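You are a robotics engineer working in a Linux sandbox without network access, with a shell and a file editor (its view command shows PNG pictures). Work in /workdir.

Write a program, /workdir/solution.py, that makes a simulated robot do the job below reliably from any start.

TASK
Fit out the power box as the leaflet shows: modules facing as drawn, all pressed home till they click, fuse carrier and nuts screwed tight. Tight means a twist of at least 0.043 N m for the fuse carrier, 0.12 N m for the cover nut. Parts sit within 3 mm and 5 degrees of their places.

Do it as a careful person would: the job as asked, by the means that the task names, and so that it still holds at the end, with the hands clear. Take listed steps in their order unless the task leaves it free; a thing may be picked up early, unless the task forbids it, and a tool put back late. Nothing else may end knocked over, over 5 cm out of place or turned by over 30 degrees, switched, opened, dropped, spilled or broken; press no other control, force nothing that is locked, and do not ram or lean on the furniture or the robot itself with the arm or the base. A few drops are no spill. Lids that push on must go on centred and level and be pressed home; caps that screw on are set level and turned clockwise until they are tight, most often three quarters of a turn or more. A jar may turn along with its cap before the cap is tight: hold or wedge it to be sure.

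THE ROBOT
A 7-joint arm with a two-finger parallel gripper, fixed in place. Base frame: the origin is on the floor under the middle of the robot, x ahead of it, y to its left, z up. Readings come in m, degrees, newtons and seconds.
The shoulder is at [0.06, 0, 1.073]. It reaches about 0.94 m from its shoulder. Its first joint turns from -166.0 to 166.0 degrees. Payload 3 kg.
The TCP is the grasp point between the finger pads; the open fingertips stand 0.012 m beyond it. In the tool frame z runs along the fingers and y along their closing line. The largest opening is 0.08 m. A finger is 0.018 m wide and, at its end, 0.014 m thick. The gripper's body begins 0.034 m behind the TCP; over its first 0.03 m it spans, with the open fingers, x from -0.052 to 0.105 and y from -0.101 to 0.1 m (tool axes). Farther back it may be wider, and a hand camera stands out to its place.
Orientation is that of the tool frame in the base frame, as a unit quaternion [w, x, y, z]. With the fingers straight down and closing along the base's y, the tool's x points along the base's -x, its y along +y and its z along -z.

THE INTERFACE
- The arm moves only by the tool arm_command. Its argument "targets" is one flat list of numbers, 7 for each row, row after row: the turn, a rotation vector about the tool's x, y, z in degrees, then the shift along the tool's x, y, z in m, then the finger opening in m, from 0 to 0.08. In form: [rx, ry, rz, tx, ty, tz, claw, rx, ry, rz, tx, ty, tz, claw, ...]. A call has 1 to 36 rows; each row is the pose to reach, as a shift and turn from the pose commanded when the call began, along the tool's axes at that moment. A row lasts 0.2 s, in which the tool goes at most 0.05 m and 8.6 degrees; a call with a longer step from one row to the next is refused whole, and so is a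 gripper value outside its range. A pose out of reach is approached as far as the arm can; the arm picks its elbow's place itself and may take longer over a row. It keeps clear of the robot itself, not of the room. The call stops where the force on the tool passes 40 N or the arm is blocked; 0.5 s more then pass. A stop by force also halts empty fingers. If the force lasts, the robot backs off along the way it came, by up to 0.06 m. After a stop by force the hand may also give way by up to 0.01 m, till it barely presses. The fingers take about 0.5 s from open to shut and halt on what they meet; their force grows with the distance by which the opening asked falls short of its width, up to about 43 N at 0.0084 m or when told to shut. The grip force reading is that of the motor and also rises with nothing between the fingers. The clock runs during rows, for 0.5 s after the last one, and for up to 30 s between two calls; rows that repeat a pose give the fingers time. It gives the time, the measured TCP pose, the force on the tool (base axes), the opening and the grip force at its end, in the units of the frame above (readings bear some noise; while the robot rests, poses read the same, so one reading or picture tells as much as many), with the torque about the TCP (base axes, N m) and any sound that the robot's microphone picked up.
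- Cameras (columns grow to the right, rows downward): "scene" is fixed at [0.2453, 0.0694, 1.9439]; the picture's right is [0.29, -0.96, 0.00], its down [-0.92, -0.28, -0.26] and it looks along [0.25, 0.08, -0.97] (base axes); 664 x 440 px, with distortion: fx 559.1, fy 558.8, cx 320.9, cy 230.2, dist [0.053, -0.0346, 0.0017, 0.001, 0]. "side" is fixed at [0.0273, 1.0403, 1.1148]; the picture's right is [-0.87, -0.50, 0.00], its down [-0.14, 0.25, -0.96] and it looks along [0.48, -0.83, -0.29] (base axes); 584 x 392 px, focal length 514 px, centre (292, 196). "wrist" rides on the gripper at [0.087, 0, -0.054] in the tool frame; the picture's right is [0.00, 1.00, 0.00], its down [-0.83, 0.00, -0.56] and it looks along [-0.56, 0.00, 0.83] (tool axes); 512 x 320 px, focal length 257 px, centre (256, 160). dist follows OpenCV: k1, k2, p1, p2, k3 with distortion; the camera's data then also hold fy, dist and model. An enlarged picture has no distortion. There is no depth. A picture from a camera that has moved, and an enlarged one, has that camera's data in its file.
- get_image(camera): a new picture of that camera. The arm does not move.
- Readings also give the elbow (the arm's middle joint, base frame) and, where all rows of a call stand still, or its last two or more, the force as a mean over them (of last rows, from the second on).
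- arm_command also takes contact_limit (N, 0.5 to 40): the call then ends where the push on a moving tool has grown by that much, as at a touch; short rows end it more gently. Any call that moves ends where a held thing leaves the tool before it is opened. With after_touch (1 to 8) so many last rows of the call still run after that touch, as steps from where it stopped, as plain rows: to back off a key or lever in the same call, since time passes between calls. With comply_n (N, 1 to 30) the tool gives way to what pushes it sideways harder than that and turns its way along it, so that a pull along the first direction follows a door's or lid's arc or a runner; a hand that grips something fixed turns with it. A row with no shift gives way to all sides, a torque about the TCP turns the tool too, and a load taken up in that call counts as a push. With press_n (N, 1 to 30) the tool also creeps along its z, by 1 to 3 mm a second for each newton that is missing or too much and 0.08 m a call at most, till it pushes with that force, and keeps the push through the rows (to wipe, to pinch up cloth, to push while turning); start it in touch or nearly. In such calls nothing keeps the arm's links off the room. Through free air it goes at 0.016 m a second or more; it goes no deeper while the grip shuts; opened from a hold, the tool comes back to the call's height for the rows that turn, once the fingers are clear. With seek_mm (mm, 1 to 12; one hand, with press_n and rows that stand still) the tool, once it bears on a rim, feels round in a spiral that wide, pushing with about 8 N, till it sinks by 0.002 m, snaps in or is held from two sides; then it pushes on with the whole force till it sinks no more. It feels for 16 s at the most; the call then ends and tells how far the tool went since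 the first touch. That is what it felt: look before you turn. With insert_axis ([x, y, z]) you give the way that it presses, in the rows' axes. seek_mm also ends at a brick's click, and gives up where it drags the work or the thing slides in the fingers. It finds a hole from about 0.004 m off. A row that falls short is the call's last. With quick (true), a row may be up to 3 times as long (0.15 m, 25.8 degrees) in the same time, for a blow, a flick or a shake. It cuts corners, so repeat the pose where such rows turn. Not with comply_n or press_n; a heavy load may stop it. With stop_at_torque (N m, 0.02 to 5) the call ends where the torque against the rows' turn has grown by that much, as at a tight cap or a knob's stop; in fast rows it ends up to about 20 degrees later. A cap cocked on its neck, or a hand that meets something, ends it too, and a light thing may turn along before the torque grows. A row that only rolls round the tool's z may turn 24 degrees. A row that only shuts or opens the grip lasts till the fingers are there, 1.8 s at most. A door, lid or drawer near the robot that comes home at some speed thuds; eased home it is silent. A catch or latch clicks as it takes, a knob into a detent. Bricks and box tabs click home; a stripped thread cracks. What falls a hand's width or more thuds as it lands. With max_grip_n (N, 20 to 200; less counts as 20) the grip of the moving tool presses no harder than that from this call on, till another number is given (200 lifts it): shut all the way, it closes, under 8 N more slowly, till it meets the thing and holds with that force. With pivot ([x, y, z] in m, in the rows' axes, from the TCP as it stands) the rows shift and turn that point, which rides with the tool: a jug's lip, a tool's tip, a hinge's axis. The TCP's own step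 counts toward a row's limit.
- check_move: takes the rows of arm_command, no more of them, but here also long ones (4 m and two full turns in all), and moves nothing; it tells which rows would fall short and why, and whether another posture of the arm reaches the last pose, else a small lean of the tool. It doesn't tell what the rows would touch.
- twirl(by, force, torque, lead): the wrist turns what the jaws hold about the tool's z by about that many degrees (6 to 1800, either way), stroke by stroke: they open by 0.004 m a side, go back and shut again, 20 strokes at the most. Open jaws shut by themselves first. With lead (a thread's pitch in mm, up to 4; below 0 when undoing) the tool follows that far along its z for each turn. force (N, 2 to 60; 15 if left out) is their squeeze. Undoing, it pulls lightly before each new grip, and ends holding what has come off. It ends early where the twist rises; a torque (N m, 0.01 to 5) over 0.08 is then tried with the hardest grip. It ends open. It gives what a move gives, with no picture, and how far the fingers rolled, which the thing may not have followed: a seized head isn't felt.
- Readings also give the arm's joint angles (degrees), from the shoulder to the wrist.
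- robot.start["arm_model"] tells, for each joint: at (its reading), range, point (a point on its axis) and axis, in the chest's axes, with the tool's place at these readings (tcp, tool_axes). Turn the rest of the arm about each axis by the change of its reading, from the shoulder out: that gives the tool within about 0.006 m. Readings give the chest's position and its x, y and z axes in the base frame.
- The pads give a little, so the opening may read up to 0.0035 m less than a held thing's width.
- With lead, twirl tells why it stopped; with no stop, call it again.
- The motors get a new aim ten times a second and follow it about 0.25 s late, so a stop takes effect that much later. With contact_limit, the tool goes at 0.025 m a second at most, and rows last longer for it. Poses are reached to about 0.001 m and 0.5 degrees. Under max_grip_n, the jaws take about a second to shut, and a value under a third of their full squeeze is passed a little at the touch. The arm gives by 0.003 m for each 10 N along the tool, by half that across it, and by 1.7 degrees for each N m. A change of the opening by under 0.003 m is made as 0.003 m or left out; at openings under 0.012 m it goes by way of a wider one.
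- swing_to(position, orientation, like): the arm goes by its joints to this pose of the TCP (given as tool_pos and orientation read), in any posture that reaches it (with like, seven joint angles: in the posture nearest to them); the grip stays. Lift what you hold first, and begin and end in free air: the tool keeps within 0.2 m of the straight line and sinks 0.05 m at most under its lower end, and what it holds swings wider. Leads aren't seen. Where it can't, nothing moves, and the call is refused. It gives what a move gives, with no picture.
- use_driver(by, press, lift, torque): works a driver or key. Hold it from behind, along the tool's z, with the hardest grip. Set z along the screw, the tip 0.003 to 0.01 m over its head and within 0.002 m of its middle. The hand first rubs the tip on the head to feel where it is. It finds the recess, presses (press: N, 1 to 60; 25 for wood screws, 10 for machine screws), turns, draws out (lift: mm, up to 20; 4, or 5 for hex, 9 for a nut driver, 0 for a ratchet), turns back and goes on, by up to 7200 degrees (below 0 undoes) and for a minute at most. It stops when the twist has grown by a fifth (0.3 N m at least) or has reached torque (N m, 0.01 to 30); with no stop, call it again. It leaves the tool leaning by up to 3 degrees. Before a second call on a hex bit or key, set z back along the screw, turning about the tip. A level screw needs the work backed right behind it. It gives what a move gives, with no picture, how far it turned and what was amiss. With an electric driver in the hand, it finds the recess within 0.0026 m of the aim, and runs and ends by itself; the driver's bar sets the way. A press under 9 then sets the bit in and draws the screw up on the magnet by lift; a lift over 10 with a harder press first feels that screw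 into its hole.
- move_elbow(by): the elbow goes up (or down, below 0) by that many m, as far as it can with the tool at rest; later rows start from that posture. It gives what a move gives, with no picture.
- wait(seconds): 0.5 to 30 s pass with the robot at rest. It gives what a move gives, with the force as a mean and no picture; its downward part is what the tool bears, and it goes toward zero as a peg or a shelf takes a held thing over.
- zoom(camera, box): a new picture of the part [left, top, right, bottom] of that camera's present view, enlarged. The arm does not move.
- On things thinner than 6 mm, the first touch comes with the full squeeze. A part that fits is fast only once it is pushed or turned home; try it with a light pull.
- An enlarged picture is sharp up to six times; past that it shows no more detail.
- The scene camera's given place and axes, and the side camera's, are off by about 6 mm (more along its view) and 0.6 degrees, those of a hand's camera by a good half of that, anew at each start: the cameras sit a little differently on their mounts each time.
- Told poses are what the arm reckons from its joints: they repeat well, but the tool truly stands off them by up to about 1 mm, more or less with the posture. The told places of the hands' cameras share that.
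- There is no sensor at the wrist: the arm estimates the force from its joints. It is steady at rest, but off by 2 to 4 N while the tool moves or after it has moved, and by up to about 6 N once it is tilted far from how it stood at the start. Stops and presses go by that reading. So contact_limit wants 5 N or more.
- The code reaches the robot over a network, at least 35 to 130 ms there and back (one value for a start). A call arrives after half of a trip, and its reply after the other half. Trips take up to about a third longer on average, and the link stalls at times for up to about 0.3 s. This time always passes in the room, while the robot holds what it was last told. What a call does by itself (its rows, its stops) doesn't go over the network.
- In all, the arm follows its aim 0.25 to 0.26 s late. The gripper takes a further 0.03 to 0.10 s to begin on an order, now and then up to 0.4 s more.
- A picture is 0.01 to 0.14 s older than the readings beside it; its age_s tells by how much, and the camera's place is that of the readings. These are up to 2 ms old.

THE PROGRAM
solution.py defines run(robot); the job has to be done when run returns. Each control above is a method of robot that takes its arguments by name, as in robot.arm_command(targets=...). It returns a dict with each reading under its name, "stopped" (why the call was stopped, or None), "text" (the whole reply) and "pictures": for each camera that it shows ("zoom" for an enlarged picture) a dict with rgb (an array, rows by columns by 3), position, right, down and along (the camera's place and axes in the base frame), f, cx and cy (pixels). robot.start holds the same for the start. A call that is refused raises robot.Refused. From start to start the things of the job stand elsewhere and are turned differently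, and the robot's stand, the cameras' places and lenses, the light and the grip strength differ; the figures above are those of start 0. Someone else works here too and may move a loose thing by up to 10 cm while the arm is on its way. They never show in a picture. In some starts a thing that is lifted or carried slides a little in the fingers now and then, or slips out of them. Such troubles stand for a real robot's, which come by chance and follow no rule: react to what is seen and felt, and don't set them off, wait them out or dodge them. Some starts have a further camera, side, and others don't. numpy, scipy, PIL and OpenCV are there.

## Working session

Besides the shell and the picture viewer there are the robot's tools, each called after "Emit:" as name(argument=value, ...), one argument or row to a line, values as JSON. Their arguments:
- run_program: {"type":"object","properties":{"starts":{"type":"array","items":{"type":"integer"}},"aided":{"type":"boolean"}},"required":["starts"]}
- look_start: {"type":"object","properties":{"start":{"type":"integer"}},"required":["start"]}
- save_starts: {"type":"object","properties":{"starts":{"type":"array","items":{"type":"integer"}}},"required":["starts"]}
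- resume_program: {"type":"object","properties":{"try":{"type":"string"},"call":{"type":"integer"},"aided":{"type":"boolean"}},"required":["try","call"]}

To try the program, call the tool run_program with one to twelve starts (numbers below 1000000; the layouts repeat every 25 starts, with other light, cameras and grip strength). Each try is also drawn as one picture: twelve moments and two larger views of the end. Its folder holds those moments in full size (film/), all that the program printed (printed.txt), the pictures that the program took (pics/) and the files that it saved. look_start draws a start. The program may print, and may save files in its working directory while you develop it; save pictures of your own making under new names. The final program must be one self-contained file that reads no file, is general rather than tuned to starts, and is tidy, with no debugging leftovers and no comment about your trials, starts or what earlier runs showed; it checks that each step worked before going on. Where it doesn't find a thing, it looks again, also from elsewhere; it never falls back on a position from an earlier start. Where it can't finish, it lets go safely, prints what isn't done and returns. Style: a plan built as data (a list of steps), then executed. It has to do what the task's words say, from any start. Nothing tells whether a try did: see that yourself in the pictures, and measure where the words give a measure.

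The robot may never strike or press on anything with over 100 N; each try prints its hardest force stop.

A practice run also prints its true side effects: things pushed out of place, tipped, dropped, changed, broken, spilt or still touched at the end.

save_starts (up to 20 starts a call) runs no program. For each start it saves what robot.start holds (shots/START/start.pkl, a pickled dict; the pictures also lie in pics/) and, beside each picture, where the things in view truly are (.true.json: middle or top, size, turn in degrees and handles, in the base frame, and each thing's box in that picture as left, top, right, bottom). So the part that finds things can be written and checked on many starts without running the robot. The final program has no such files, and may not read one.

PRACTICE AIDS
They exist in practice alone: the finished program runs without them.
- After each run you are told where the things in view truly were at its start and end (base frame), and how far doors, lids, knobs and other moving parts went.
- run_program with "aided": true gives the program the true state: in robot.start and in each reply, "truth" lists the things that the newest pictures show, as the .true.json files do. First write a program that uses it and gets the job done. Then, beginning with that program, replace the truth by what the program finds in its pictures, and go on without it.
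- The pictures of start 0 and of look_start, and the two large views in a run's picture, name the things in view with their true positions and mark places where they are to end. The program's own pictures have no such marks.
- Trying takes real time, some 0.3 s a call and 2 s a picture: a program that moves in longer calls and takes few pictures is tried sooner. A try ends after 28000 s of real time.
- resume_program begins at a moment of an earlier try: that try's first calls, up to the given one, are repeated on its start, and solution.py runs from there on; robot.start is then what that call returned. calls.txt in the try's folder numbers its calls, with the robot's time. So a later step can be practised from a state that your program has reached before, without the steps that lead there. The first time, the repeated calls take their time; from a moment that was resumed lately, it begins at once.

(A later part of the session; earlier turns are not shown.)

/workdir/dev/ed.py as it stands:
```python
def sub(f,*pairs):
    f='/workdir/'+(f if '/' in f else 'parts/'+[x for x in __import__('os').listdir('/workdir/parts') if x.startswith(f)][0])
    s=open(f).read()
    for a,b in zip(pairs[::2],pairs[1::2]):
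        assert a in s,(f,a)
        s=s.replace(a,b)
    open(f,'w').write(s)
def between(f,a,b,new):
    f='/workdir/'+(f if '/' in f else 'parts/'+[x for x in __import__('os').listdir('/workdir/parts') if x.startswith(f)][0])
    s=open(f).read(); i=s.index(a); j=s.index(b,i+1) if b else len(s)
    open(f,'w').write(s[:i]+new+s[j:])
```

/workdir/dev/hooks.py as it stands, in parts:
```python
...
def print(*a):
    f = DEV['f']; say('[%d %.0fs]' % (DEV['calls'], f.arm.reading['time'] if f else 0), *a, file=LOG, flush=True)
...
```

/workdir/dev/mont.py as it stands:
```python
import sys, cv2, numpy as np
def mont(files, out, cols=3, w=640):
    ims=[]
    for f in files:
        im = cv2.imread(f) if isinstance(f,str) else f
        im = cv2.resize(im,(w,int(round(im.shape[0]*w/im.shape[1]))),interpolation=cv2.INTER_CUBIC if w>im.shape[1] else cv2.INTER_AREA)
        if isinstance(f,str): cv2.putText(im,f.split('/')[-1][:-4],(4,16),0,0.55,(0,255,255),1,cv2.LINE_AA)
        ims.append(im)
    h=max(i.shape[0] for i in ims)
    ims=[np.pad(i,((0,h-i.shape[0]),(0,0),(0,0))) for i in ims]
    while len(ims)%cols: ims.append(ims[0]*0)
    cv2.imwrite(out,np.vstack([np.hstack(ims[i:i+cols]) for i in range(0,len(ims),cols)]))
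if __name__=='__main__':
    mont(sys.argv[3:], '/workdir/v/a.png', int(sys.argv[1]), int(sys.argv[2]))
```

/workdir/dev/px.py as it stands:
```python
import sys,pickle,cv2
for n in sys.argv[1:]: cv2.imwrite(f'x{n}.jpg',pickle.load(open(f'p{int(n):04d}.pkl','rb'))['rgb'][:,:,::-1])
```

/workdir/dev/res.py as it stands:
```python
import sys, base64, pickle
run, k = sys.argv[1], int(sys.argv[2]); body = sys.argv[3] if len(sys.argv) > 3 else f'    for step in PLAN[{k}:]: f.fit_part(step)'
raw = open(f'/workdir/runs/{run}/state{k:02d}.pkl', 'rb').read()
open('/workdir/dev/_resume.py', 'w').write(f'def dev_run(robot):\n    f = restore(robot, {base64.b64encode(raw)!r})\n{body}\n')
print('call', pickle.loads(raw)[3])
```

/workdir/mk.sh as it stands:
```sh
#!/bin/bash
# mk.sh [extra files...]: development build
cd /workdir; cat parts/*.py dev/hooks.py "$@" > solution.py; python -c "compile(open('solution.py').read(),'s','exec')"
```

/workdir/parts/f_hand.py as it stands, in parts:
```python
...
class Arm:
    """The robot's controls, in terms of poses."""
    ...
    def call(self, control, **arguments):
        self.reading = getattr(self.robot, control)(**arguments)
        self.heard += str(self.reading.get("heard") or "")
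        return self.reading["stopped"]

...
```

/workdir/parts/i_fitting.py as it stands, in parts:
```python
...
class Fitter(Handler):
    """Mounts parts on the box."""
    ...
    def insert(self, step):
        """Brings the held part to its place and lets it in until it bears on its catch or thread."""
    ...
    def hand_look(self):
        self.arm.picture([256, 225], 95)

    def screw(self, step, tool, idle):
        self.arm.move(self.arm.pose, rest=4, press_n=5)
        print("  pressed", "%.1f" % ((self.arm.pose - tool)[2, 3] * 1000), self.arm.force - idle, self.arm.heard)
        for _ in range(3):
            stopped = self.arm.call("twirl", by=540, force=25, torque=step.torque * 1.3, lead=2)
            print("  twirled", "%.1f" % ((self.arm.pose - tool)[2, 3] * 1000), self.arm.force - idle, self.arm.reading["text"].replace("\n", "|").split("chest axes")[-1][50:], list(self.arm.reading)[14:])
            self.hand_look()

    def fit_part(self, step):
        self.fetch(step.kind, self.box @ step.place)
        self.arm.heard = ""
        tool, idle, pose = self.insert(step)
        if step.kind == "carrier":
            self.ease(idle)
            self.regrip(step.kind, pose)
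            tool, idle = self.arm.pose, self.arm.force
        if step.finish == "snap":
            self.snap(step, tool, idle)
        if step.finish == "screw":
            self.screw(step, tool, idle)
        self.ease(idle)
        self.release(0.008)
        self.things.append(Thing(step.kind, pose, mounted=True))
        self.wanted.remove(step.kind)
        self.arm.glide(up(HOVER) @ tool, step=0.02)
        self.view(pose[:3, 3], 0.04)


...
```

View /workdir/start0/pics/000_scene.png

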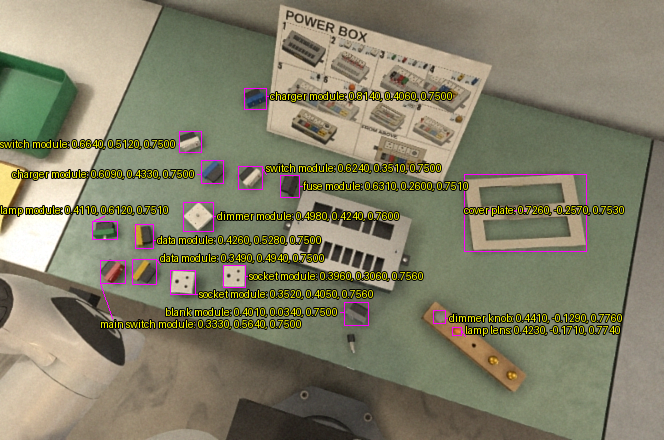

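```bash
cd /workdir && cat runs/019_start1/log.txt | cut -c1-420 | tail -110; ls runs/019_start1 | tail -60 | tr '\n' ' '
```

```text
[561 851s] STEP 13 carrier real 0
[563 855s]    saw carrier 671 [152.1, -13.3, -37.3, -153.6, 89.8, -77.4] 
[567 863s]   picked carrier width 36.7 of 38.0 pitch 25 cost 1.4
[569 866s]    in hand [-8.9, 1.6, -2.8, -115.0, -0.1, -90.2] moved [0.4 0.3 0.2] [ 0.4  0.  -0. ] gain 47
[573 872s]   set down [-247.3, -73.5, -37.0, -153.3, 89.8, 178.0] pitch 25
[574 872s]    saw carrier 884 [-248.4, -71.7, -37.0, -154.9, 89.9, 176.8] 
[575 876s]      odd swing [-18.   15.5   1.8 132.7  -0.5  56.8   0. ] [-39.   11.3  11.9 143.3  48.9  44.7  38. ] [-37.1  11.3   9.9 143.1  49.2  45.1  38.2] 4.1
[576 876s]    saw carrier 780 [-248.3, -71.4, -36.9, -152.9, 89.8, 178.3] 
[580 885s]   picked carrier width 14.7 of 16.0 pitch 35 cost 0.7
[583 892s]    in hand [-10.1, -0.3, 10.2, 179.8, 53.1, 179.6] moved [0.7 0.2 0. ] [-0.  -2.1  0.1] gain 36
[585 894s]    in hand [-14.2, 0.3, 7.4, -179.4, 58.7, -179.5] moved [-4.7 -0.6  1.5] [-0.3  5.6  0.4] gain 52
[586 894s]    box seen [-0.1, 1.3, 0.9, 0.1, -0.1, -0.0]
[588 896s]    in hand [-14.1, 0.4, 7.5, -178.9, 58.4, -178.9] moved [ 0.1 -0.1  0. ] [-0.2 -0.4  0.3] gain 42
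[589 896s]    box seen [0.4, 1.2, 0.8, 0.0, -0.1, -0.1]
[591 897s]    in hand [-14.0, 0.4, 7.9, -178.9, 57.2, -178.9] moved [ 0.5 -0.   0.1] [-0.  -1.1  0. ] gain 46
[592 897s]    box seen [0.5, 1.2, 0.5, -0.0, -0.0, -0.0]
[594 899s]    in hand [-13.9, 0.3, 7.9, -178.8, 56.7, -178.7] moved [-0.   0.1 -0.1] [-0.1 -0.5  0.1] gain 52
[595 899s]    box seen [-0.2, 1.8, 1.0, 0.1, -0.1, 0.1]
[597 903s]   touch at 22.9 [ 1.2  0.3 -0.1]
[598 907s]   sought 5.3 [13.5  0.  11.5] [0.1 0.8 1.1]
[608 920s]   pressed 0.0 [-1.9  0.6  4.1] 
[609 954s]   twirled -2.8 [-3.2 -0.4 -1.7] 0]]|fingers rolled: 540.0|strokes: 4 ['fingers rolled', 'strokes', 'pictures']
[611 978s]   twirled -3.7 [-3.2 -0.2 -1.9] 0]]|fingers rolled: 139.0|strokes: 4|stopped: the twist at the wrist rose to the torque asked for ['fingers rolled', 'strokes', 'pictures']
[613 989s]   twirled -3.7 [-2.3 -0.2 -1.6] 0]]|fingers rolled: 2.0|strokes: 2|stopped: the twist at the wrist rose to the torque asked for ['fingers rolled', 'strokes', 'pictures']
[617 994s] STEP 14 lens real 162
[618 998s]      odd swing [ -26.5   -6.3  -13.5  153.5   -3.6   32.3 -142.2] [-126.5   -1.2   30.9  155.2    1.4   25.9 -202. ] [-115.2   -1.2   19.5  155.3    0.8   25.7 -201.6] 4.1
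[619 998s]    saw lens 787 [271.0, -193.7, -17.2, 134.8, -0.1, 0.1] 
[623 1006s]   picked lens width 12.6 of 13.5 pitch -0 cost 1.9
[625 1009s]    in hand [0.5, 0.2, 15.6, -75.0, -0.7, -179.7] moved [ 0.1  0.7 -0. ] [ 0.1 -0.8 -0. ] gain 14
[627 1011s]    in hand [1.0, -0.1, 15.6, -75.0, -0.4, -179.7] moved [-0.4  0.4 -0. ] [ 0.   0.3 -0. ] gain 23
[628 1011s]    box seen [-1.0, 0.7, 0.0, 0.2, 0.0, -0.1]
[630 1013s]    in hand [1.1, -0.0, 15.6, -75.0, -0.0, -179.7] moved [ 0.   0.1 -0. ] [-0.   0.4 -0. ] gain 19
[631 1013s]    box seen [-1.2, 0.6, -0.0, 0.1, 0.0, -0.1]
[632 1016s]   touch at 1.5 [-0.6 -0.4  0.3]
[633 1018s]   press 15 1.2 [-3.6  2.4 13.8] 
[634 1020s]   press 22 1.1 [-5.1  4.3 21.7] 
[635 1022s]      > arm_command  | snap
[635 1022s]   press 30 -0.2 [-7.3  6.6 29.5] snap
[640 1026s] STEP 15 knob real 202
[642 1029s]    saw knob 813 [227.5, -206.0, -16.5, 135.7, -0.1, 0.2] 
[646 1036s]   picked knob width 21.8 of 23.4 pitch -0 cost 1.1
[648 1039s]    in hand [0.1, -0.6, 15.5, -135.1, -0.5, 179.9] moved [-0.   0.5  0. ] [ 0.  -0.5  0. ] gain 40
[650 1042s]    in hand [0.8, -0.2, 15.5, -135.1, -0.2, 179.9] moved [0.8 0.2 0. ] [ 0.   0.3 -0. ] gain 26
[651 1042s]    box seen [-0.8, 0.5, -0.5, -0.1, 0.1, -0.0]
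[653 1044s]    in hand [0.5, -0.8, 15.5, -135.1, -0.4, 179.9] moved [-0.7  0.2 -0. ] [ 0.1 -0.2  0. ] gain 32
[654 1044s]    box seen [-0.8, 0.2, -0.3, -0.1, 0.1, -0.1]
[655 1046s]   touch at 2.6 [-1.3 -0.7  1.1]
[656 1048s]   press 15 2.3 [-7.   4.5 17.6] 
[657 1051s]      > arm_command  | snap
[657 1051s]   press 22 1.4 [-8.4  6.3 22.4] snap
[664 1058s] STEP 16 cover real 243
[666 1060s]    saw cover 14670 [324.1, 14.2, -46.1, 177.6, -0.1, 0.1] 
[670 1071s]   picked cover width 11.3 of 12.0 pitch -0 cost 0.2
[672 1073s]    in hand [-1.2, -0.5, 26.1, -179.8, 0.3, 179.7] moved [-1.2  0.4 -0.4] [0.1 0.2 0. ] gain 294
[674 1075s]    in hand [0.4, -0.7, 26.0, -180.0, 0.4, 179.7] moved [ 1.6  0.2 -0.2] [-0.   0.1 -0.2] gain 315
[675 1075s]    box seen [-0.0, 0.0, -0.0, 0.0, 0.0, -0.0]
[677 1077s]    in hand [-1.9, -0.6, 26.1, -179.9, 0.4, 179.7] moved [-2.3 -0.1  0.1] [ 0.  -0.   0.1] gain 320
[678 1077s]    box seen [-0.0, 0.0, -0.0, 0.0, 0.0, -0.0]
[680 1078s]    in hand [-1.8, -0.6, 26.5, -179.9, 0.4, 179.7] moved [ 0.1 -0.   0.4] [-0. -0. -0.] gain 317
[681 1078s]    box seen [-0.0, 0.0, -0.0, 0.0, 0.0, -0.0]
[682 1082s]   touch at -0.4 [2.8 3.7 4.3]
[686 1086s] STEP 17 nut real 278
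[688 1088s]    saw nut 1070 [357.7, -170.1, -17.5, 134.6, -0.0, 0.1] 
[692 1096s]   picked nut width 15.8 of 17.5 pitch -0 cost 0.8
[694 1101s]      odd swing [-63.    5.2  -5.4 143.1   1.1  31.6 -69.4] [-32.6   1.2  -4.2 146.3   0.2  32.2   8. ] [-42.6   1.1   5.8 146.4   0.2  31.9   7.5] 2.6
[694 1101s]      odd swing [ -95.8    9.5   -4.1  139.5    1.1   31.2 -145.4] [-32.6   1.2  -4.2 146.3   0.2  32.2   8. ] [-42.6   1.1   5.8 146.4   0.2  31.9   7.5] 5.3
[695 1101s]    in hand [-0.5, -0.7, 17.7, -135.1, 1.1, 179.7] moved [-0.6  0.1 -0. ] [0.1 0.8 0. ] gain 34
[697 1103s]    in hand [-0.4, -0.5, 17.7, -135.1, 1.2, 179.7] moved [ 0.2 -0.1 -0. ] [0.  0.1 0. ] gain 29
[698 1103s]    box seen [-0.4, 1.5, -0.1, 0.3, 0.0, 0.0]
[700 1105s]    in hand [-0.3, -0.7, 17.7, -135.1, 1.2, 179.6] moved [-0.   0.2 -0. ] [ 0. -0.  0.] gain 30
[701 1105s]    box seen [-0.5, 1.5, 0.0, 0.3, 0.0, 0.0]
[702 1107s]   touch at 5.2 [ 0.8 -1.   0.9]
[703 1109s]   pressed 5.2 [-0.6  2.2  3.5] 
[704 1146s]   twirled 4.0 [1.3 0.1 1. ] 0]]|fingers rolled: 540.0|strokes: 5 ['fingers rolled', 'strokes', 'pictures']
[706 1185s]   twirled 2.5 [-0.3 -0.8  0.8] 0]]|fingers rolled: 540.0|strokes: 5 ['fingers rolled', 'strokes', 'pictures']
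[708 1223s]   twirled 2.0 [0.2 0.3 1.1] 0]]|fingers rolled: 540.0|strokes: 5 ['fingers rolled', 'strokes', 'pictures']
[712 1226s] STEP 18 nut real 427
[714 1229s]    saw nut 1077 [400.6, -157.9, -17.6, 135.1, -0.0, 0.2] 
[718 1237s]   picked nut width 15.8 of 17.5 pitch -0 cost 0.7
[720 1239s]    in hand [-1.5, 0.9, 18.3, 135.0, 1.0, -180.0] moved [-1.7  0.5 -0. ] [0.  1.1 0. ] gain 36
[722 1241s]    in hand [-1.5, 0.5, 18.3, 135.0, 0.8, 180.0] moved [0.3 0.3 0. ] [ 0.1 -0.2  0. ] gain 33
[723 1241s]    box seen [0.1, -0.2, -0.2, -0.0, 0.1, -0.0]
[725 1242s]    in hand [-1.2, 0.1, 18.3, 135.0, 0.2, 180.0] moved [0.5 0.1 0. ] [ 0.  -0.6  0. ] gain 31
[726 1242s]    box seen [0.1, -0.1, -0.1, -0.0, 0.1, -0.0]
[727 1245s]   touch at 5.1 [ 0.  -0.4  1.3]
[728 1247s]   pressed 5.0 [-0.8  3.2  4.8] 
[729 1276s]   twirled 3.1 [0.  1.2 0.9] 0]]|fingers rolled: 540.0|strokes: 4 ['fingers rolled', 'strokes', 'pictures']
[731 1313s]   twirled 1.3 [-1.7  1.5  1. ] 0]]|fingers rolled: 540.0|strokes: 4 ['fingers rolled', 'strokes', 'pictures']
[733 1351s]   twirled 0.0 [-0.3  0.2  0.6] 0]]|fingers rolled: 540.0|strokes: 4 ['fingers rolled', 'strokes', 'pictures']
[737 1357s] END real 580
p0595.pkl p0602.pkl p0604.pkl p0607.pkl p0610.pkl p0612.pkl p0614.pkl p0617.pkl p0619.pkl p0625.pkl p0627.pkl p0628.pkl p0630.pkl p0631.pkl p0640.pkl p0642.pkl p0648.pkl p0650.pkl p0651.pkl p0653.pkl p0654.pkl p0664.pkl p0666.pkl p0672.pkl p0674.pkl p0675.pkl p0677.pkl p0678.pkl p0680.pkl p0681.pkl p0686.pkl p0688.pkl p0695.pkl p0697.pkl p0698.pkl p0700.pkl p0701.pkl p0705.pkl p0707.pkl p0709.pkl p0712.pkl p0714.pkl p0720.pkl p0722.pkl p0723.pkl p0725.pkl p0726.pkl p0730.pkl p0732.pkl p0734.pkl p0737.pkl pics printed.txt solution.py state13.pkl state14.pkl state15.pkl state16.pkl state17.pkl state18.pkl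 
```

```bash
cd /workdir/runs/019_start1 && python ../../dev/px.py 700 705 707 709 712 725 730 732 734 737 614 617 && cd /workdir && python dev/mont.py 3 600 runs/019_start1/x{700,705,707,709,712,725,730,732,734,737,614,617}.jpg
```

```text
(no output)
```

View /workdir/v/a.png

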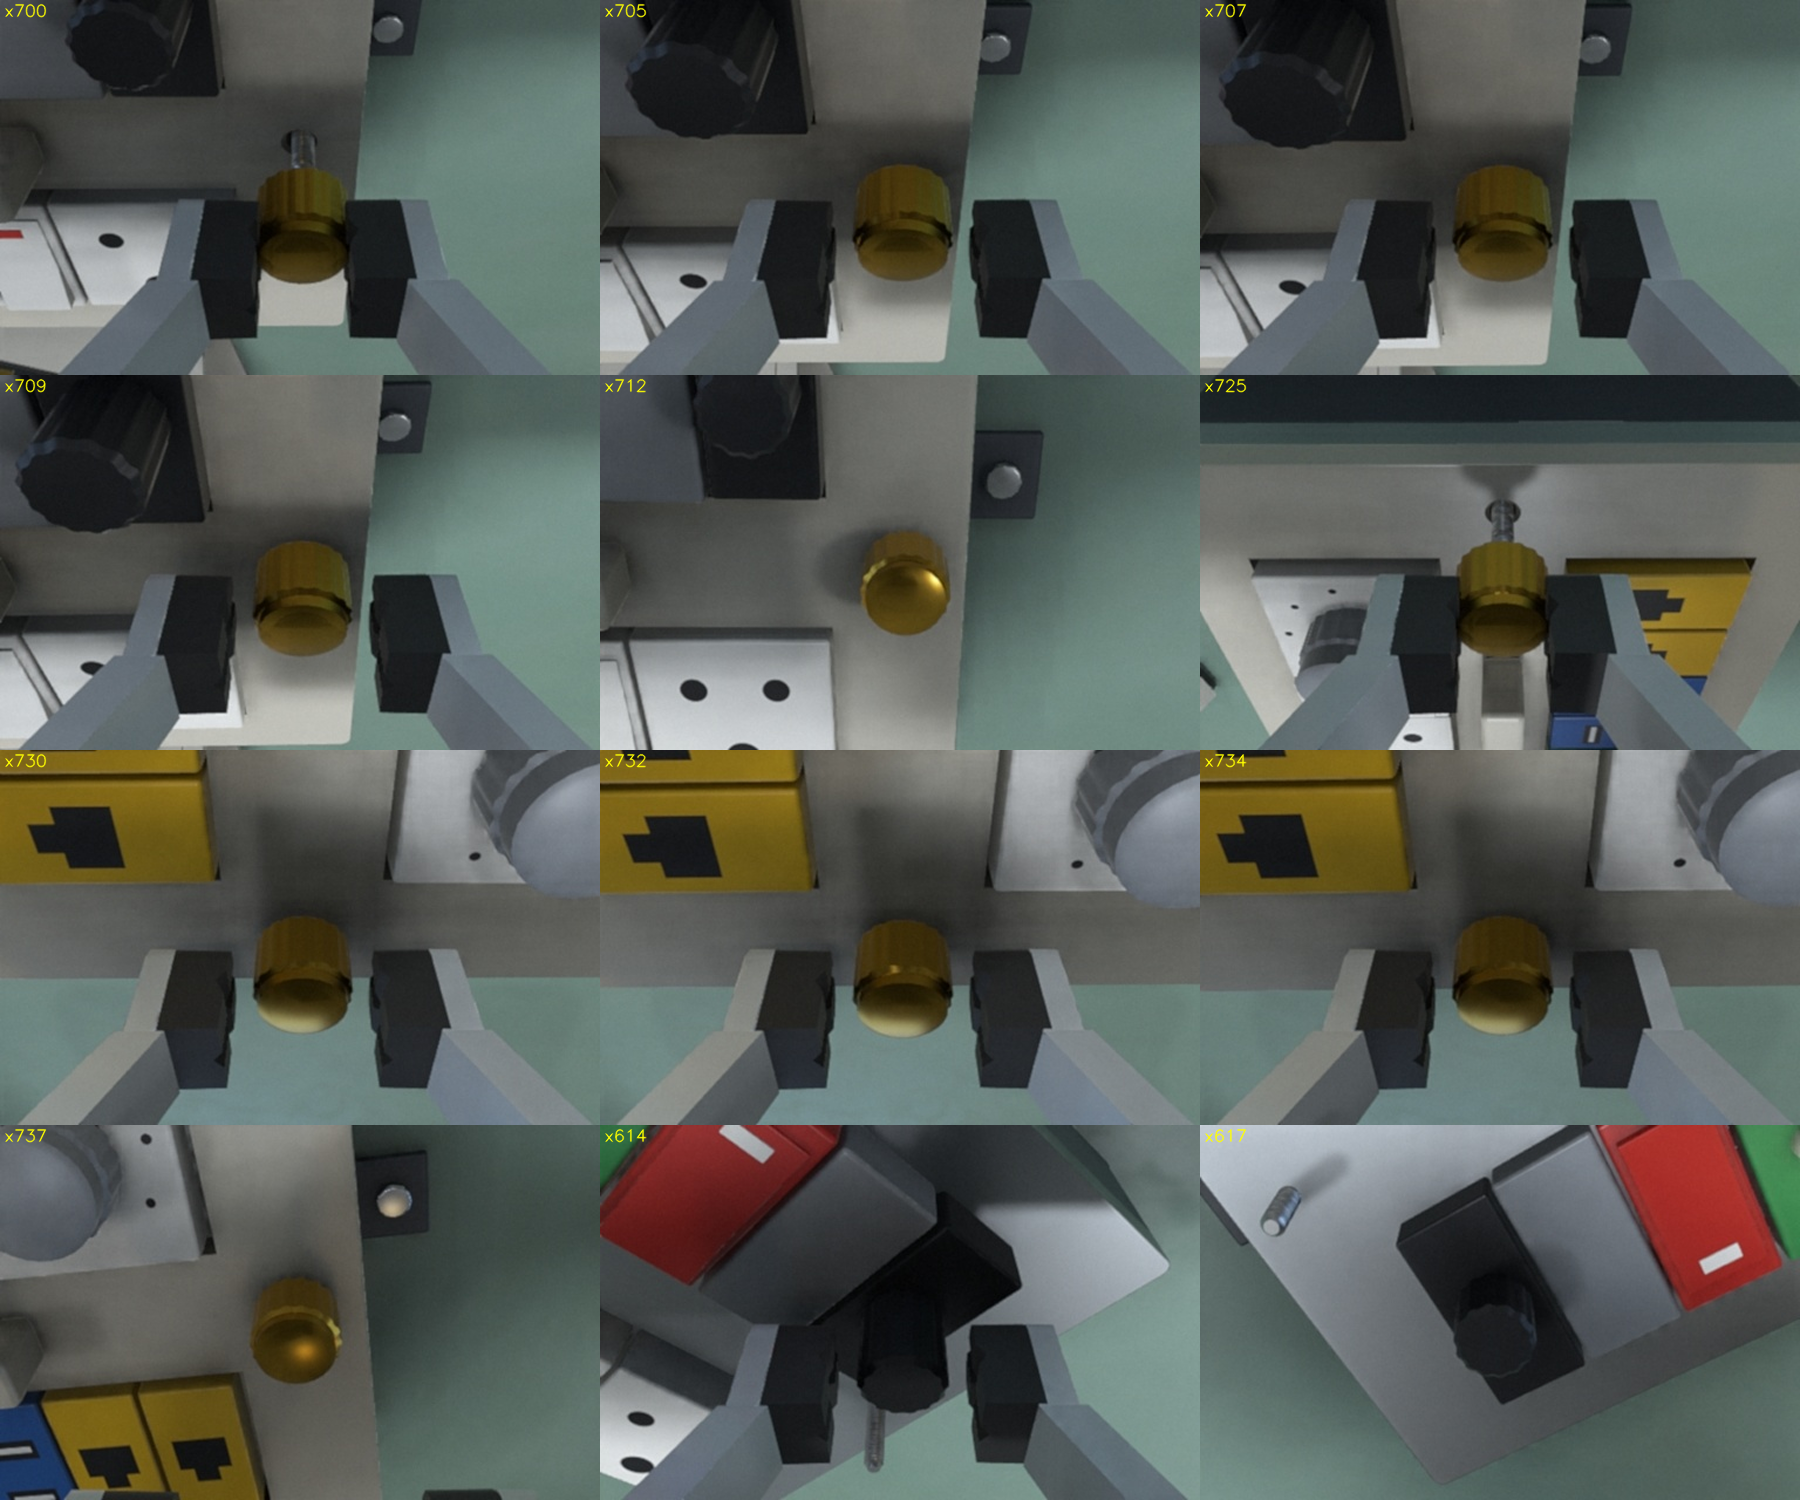

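```bash
cd /workdir && python - <<'E'
import sys; sys.path.insert(0,'dev')
from ed import *
between('i','        for _ in range(3):\n            stopped = self.arm.call("twirl"','    def fit_part','''        done = 0
        for _ in range(6):
            stopped = self.arm.call("twirl", by=900, force=25, torque=step.torque * 1.3, lead=1)
            print("  twirled", "%.1f" % ((self.arm.pose - tool)[2, 3] * 1000), self.arm.force - idle, self.arm.reading["wrist_torque"], self.arm.reading["text"].replace("\\n", "|").split("chest axes")[-1][50:], self.arm.joints)
            self.hand_look()
            done += bool(stopped)
            if done > 1: break

''')
E
python dev/res.py 019_start1 17 && ./mk.sh dev/_resume.py
```

```text
call 686
```

Emit:
resume_program(
  try="019_start1",
  call=686,
)

```text
start 1: the program ran to its end; ended at 1468 s after 58 calls; force stops 0; side effects: none; picture: runs/020_start1/film.png
truly, at the start (base frame, m): cover plate middle [0.13, -0.588, 0.753], turned -137.0 degrees; socket module middle [0.273, -0.208, 0.756], turned 96.0 degrees; switch module middle [0.478, -0.262, 0.75], turned -127.0 degrees; socket module middle [0.639, -0.176, 0.756], turned -61.0 degrees; switch module middle [0.415, -0.054, 0.75], turned -171.0 degrees; dimmer module middle [0.783, -0.262, 0.76], turned 115.0 degrees; fuse module middle [0.313, -0.128, 0.751], turned -160.0 degrees; blank module middle [0.587, -0.244, 0.75], turned 40.0 degrees; main switch module middle [0.588, -0.354, 0.75], turned -166.0 degrees; lamp module middle [0.517, -0.026, 0.751], turned -147.0 degrees; charger module middle [0.446, 0.027, 0.75], turned -152.0 degrees; charger module middle [0.701, -0.101, 0.75], turned -63.0 degrees; data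 module middle [0.722, 0.013, 0.75], turned 162.0 degrees; data module middle [0.554, -0.171, 0.75], turned -38.0 degrees; dimmer knob middle [0.042, -0.364, 0.776], turned 151.0 degrees; lamp lens middle [0.02, -0.404, 0.774], turned 151.0 degrees
truly, at the end (base frame, m): cover plate middle [0.348, -0.349, 0.798], turned -135.0 degrees; socket module middle [0.425, -0.327, 0.781], turned -135.0 degrees; switch module middle [0.352, -0.401, 0.783], turned -135.0 degrees; socket module middle [0.376, -0.376, 0.781], turned -135.0 degrees; switch module middle [0.401, -0.352, 0.783], turned -135.0 degrees; dimmer module middle [0.327, -0.425, 0.786], turned -135.0 degrees; fuse module middle [0.378, -0.264, 0.781], turned 45.0 degrees; blank module middle [0.362, -0.281, 0.781], turned 45.0 degrees; main switch module middle [0.346, -0.297, 0.783], turned -135.0 degrees; lamp module middle [0.33, -0.313, 0.784], turned 45.0 degrees; charger module middle [0.313, -0.33, 0.781], turned 45.0 degrees; charger module middle [0.297, -0.346, 0.781], turned 45.0 degrees; data module middle [0.264, -0.378, 0.781], turned -135.0 degrees; data module middle [0.281, -0.362, 0.781], turned -135.0 degrees; dimmer knob middle [0.327, -0.425, 0.805], turned 137.0 degrees; lamp lens middle [0.33, -0.313, 0.804], turned 91.0 degrees
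```

```bash
cd /workdir && cat runs/020_start1/log.txt | cut -c1-420 | grep -v "in hand\|box seen"; cat runs/020_start1/calls.txt | tail -20 | cut -c1-200
```

```text
[686 1086s] STEP 17 nut real 265
[688 1089s]    saw nut 1088 [357.3, -170.2, -17.4, 134.8, -0.0, 0.1] 
[692 1097s]   picked nut width 15.5 of 17.5 pitch -0 cost 0.8
[694 1102s]      odd swing [-63.1   5.2  -5.3 143.1   0.8  31.5 -69.4] [-26.8   1.3  -9.9 146.1   0.1  32.4   8. ] [-42.6   1.3   5.8 146.1  -0.5  32.5   8. ] 2.7
[694 1102s]      odd swing [ -95.6    9.4   -4.3  139.9    1.6   30.6 -146.2] [-26.8   1.3  -9.9 146.1   0.1  32.4   8. ] [-42.6   1.3   5.8 146.1  -0.5  32.5   8. ] 5.4
[705 1110s]   touch at 5.5 [-0.8 -1.2  0.7]
[706 1112s]   pressed 5.4 [0.6 0.3 4.6] 
[707 1171s]   twirled 3.4 [ 0.7  0.1 -0.4] [-0.08, -0.08, 0.09] 0]]|fingers rolled: 900.0|strokes: 7 [-14.3  16.2 -19.5 145.5  13.1  19.1  -0.8]
[709 1230s]   twirled 2.1 [-0.5  0.7  0.9] [-0.1, -0.03, 0.11] 0]]|fingers rolled: 900.0|strokes: 7 [-16.7  16.3 -17.5 145.4  10.6  19.3   1.5]
[711 1264s]   twirled 1.3 [-0.7  0.2 -0.2] [0.05, -0.1, -0.01] 0]]|fingers rolled: 353.0|strokes: 5|stopped: the twist at the wrist rose to the torque asked for [-26.3  15.6  -9.2 145.9   3.6  18.  -36.4]
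[713 1276s]   twirled 1.3 [0.9 0.  0.2] [0.07, -0.1, 0.17] 0]]|fingers rolled: 1.0|strokes: 2|stopped: the twist at the wrist rose to the torque asked for [-26.4  15.7  -9.  145.7   4.4  18.5 -35.5]
[717 1279s] STEP 18 nut real 498
[719 1282s]    saw nut 1061 [400.5, -158.9, -17.5, 134.5, -0.0, 0.2] 
[723 1290s]   picked nut width 15.8 of 17.5 pitch -0 cost 0.7
[732 1300s]   touch at 4.1 [1.3 4.8 2.6]
[733 1301s]   pressed 4.1 [1.1 5.3 4.5] 
[734 1359s]   twirled 2.2 [ 1.1 -0.8  0.3] [0.26, -0.01, -0.02] 0]]|fingers rolled: 900.0|strokes: 7 [-47.3  17.7 -14.1 142.3  13.2  19.6 -28. ]
[736 1418s]   twirled 0.3 [1.  0.6 0.5] [-0.05, 0.04, 0.04] 0]]|fingers rolled: 900.0|strokes: 7 [-43.7  18.5 -17.2 141.9  16.7  19.9 -30.1]
[738 1453s]   twirled -0.4 [ 0.7 -0.5 -0.3] [0.08, -0.08, 0.07] 0]]|fingers rolled: 382.0|strokes: 5|stopped: the twist at the wrist rose to the torque asked for [-50.3  18.  -11.4 142.   11.6  19.7 -60. ]
[740 1464s]   twirled -0.5 [1.1 1.  0.1] [-0.04, -0.04, 0.07] 0]]|fingers rolled: 2.0|strokes: 2|stopped: the twist at the wrist rose to the torque asked for [-49.9  18.1 -11.8 141.9  12.   20.  -58. ]
[744 1467s] END real 730
725 1292.4 s zoom
726 1294.9 s arm_command
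727 1295.0 s zoom
728 1295.2 s get_image
729 1296.7 s arm_command
730 1296.8 s zoom
731 1297.0 s get_image
732 1299.6 s arm_command
733 1301.3 s arm_command
734 1359.3 s twirl
735 1359.4 s zoom
736 1417.8 s twirl
737 1417.9 s zoom
738 1453.3 s twirl
739 1453.5 s zoom
740 1464.5 s twirl
741 1464.6 s zoom
742 1465.5 s arm_command
743 1467.3 s arm_command
744 1467.5 s zoom
```

View /workdir/runs/020_start1/film.png

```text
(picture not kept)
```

```bash
cd /workdir && cat > dev/_resume.py <<'E'
def dev_run(robot):
    f = Fitter(Arm(robot), [])
    for torque in (0.12, 0.156, 0.18, 0.21, 0.25, 0.3, 0.36, 0.45, 0.6):
        s = f.arm.call("twirl", by=120, force=25, torque=torque, lead=0.8)
        print(torque, f.arm.reading['fingers rolled'], f.arm.reading['strokes'], s, f.arm.heard)
        if f.arm.heard: break
E
./mk.sh dev/_resume.py
```

```text
(no output)
```

Emit:
resume_program(
  try="020_start1",
  call=739,
)

```text
start 1: the program ran to its end; ended at 1600 s after 9 calls; force stops 0; side effects: none; picture: runs/021_start1/film.png
truly, at the start (base frame, m): cover plate middle [0.13, -0.588, 0.753], turned -137.0 degrees; socket module middle [0.273, -0.208, 0.756], turned 96.0 degrees; switch module middle [0.478, -0.262, 0.75], turned -127.0 degrees; socket module middle [0.639, -0.176, 0.756], turned -61.0 degrees; switch module middle [0.415, -0.054, 0.75], turned -171.0 degrees; dimmer module middle [0.783, -0.262, 0.76], turned 115.0 degrees; fuse module middle [0.313, -0.128, 0.751], turned -160.0 degrees; blank module middle [0.587, -0.244, 0.75], turned 40.0 degrees; main switch module middle [0.588, -0.354, 0.75], turned -166.0 degrees; lamp module middle [0.517, -0.026, 0.751], turned -147.0 degrees; charger module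 middle [0.446, 0.027, 0.75], turned -152.0 degrees; charger module middle [0.701, -0.101, 0.75], turned -63.0 degrees; data module middle [0.722, 0.013, 0.75], turned 162.0 degrees; data module middle [0.554, -0.171, 0.75], turned -38.0 degrees; dimmer knob middle [0.042, -0.364, 0.776], turned 151.0 degrees; lamp lens middle [0.02, -0.404, 0.774], turned 151.0 degrees
truly, at the end (base frame, m): cover plate middle [0.348, -0.349, 0.798], turned -135.0 degrees; socket module middle [0.425, -0.327, 0.781], turned -135.0 degrees; switch module middle [0.352, -0.401, 0.783], turned -135.0 degrees; socket module middle [0.376, -0.376, 0.781], turned -135.0 degrees; switch module middle [0.401, -0.352, 0.783], turned -135.0 degrees; dimmer module middle [0.327, -0.425, 0.786], turned -135.0 degrees; fuse module middle [0.378, -0.264, 0.781], turned 45.0 degrees; blank module middle [0.362, -0.281, 0.781], turned 45.0 degrees; main switch module middle [0.346, -0.297, 0.783], turned -135.0 degrees; lamp module middle [0.33, -0.313, 0.784], turned 45.0 degrees; charger module middle [0.313, -0.33, 0.781], turned 45.0 degrees; charger module middle [0.297, -0.346, 0.781], turned 45.0 degrees; data module middle [0.264, -0.378, 0.781], turned -135.0 degrees; data module middle [0.281, -0.362, 0.781], turned -135.0 degrees; dimmer knob middle [0.327, -0.425, 0.805], turned 137.0 degrees; lamp lens middle [0.33, -0.313, 0.804], turned 91.0 degrees
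```

```bash
cd /workdir && cat runs/021_start1/log.txt | cut -c1-300; sed -i 's/(0.12, 0.156, 0.18, 0.21, 0.25, 0.3, 0.36, 0.45, 0.6)/(0.043, 0.056, 0.065, 0.078, 0.09, 0.11, 0.13, 0.16, 0.2, 0.3)/' dev/_resume.py && ./mk.sh dev/_resume.py
```

```text
[1 1464s] 0.12 0.0 2 the twist at the wrist rose to the torque asked for 
[2 1479s] 0.156 64.0 3 the twist at the wrist rose to the torque asked for 
[3 1495s] 0.18 120.0 3 None 
[4 1518s] 0.21 107.0 4 the twist at the wrist rose to the torque asked for 
[5 1535s] 0.25 120.0 3 None 
[6 1551s] 0.3 120.0 3 None 
[7 1568s] 0.36 120.0 3 None 
[8 1584s] 0.45 120.0 3 None 
[9 1600s] 0.6 120.0 3 None 
[9 1600s] END real 655
```

Emit:
resume_program(
  try="019_start1",
  call=612,
)

```text
start 1: the program ran to its end; ended at 1103 s after 10 calls; force stops 0; side effects: none; picture: runs/022_start1/film.png
truly, at the start (base frame, m): cover plate middle [0.13, -0.588, 0.753], turned -137.0 degrees; socket module middle [0.273, -0.208, 0.756], turned 96.0 degrees; switch module middle [0.478, -0.262, 0.75], turned -127.0 degrees; socket module middle [0.639, -0.176, 0.756], turned -61.0 degrees; switch module middle [0.415, -0.054, 0.75], turned -171.0 degrees; dimmer module middle [0.783, -0.262, 0.76], turned 115.0 degrees; fuse module middle [0.313, -0.128, 0.751], turned -160.0 degrees; blank module middle [0.587, -0.244, 0.75], turned 40.0 degrees; main switch module middle [0.588, -0.354, 0.75], turned -166.0 degrees; lamp module middle [0.517, -0.026, 0.751], turned -147.0 degrees; charger module middle [0.446, 0.027, 0.75], turned -152.0 degrees; charger module middle [0.701, -0.101, 0.75], turned -63.0 degrees; data module middle [0.722, 0.013, 0.75], turned 162.0 degrees; data module middle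 [0.554, -0.171, 0.75], turned -38.0 degrees; dimmer knob middle [0.042, -0.364, 0.776], turned 151.0 degrees; lamp lens middle [0.02, -0.404, 0.774], turned 151.0 degrees
truly, at the end (base frame, m): cover plate middle [0.13, -0.588, 0.753], turned -137.0 degrees; socket module middle [0.425, -0.327, 0.781], turned -135.0 degrees; switch module middle [0.352, -0.401, 0.783], turned -135.0 degrees; socket module middle [0.376, -0.376, 0.781], turned -135.0 degrees; switch module middle [0.401, -0.352, 0.783], turned -135.0 degrees; dimmer module middle [0.327, -0.425, 0.786], turned -135.0 degrees; fuse module middle [0.378, -0.264, 0.781], turned 45.0 degrees; blank module middle [0.362, -0.281, 0.781], turned 45.0 degrees; main switch module middle [0.346, -0.297, 0.783], turned -135.0 degrees; lamp module middle [0.33, -0.313, 0.784], turned 45.0 degrees; charger module middle [0.313, -0.33, 0.781], turned 45.0 degrees; charger module middle [0.297, -0.346, 0.781], turned 45.0 degrees; data module middle [0.264, -0.378, 0.781], turned -135.0 degrees; data module middle [0.281, -0.362, 0.781], turned -135.0 degrees; dimmer knob middle [0.042, -0.364, 0.776], turned 151.0 degrees; lamp lens middle [0.02, -0.404, 0.774], turned 151.0 degrees
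```

```bash
cd /workdir && cat runs/022_start1/log.txt | cut -c1-300
```

```text
[1 989s] 0.043 1.0 2 the twist at the wrist rose to the torque asked for 
[2 1001s] 0.056 2.0 2 the twist at the wrist rose to the torque asked for 
[3 1012s] 0.065 2.0 2 the twist at the wrist rose to the torque asked for 
[4 1023s] 0.078 2.0 2 the twist at the wrist rose to the torque asked for 
[5 1034s] 0.09 2.0 2 the twist at the wrist rose to the torque asked for 
[6 1046s] 0.11 2.0 2 the twist at the wrist rose to the torque asked for 
[7 1058s] 0.13 13.0 2 the twist at the wrist rose to the torque asked for 
[8 1070s] 0.16 20.0 2 the twist at the wrist rose to the torque asked for 
[9 1087s] 0.2 120.0 3 None 
[10 1103s] 0.3 120.0 3 None 
[10 1103s] END real 253
```

```bash
cd /workdir && python dev/mont.py 2 900 runs/019_start1/o0{666_saw,672_hand,674_hand,677_hand}.jpg
```

```text
(no output)
```

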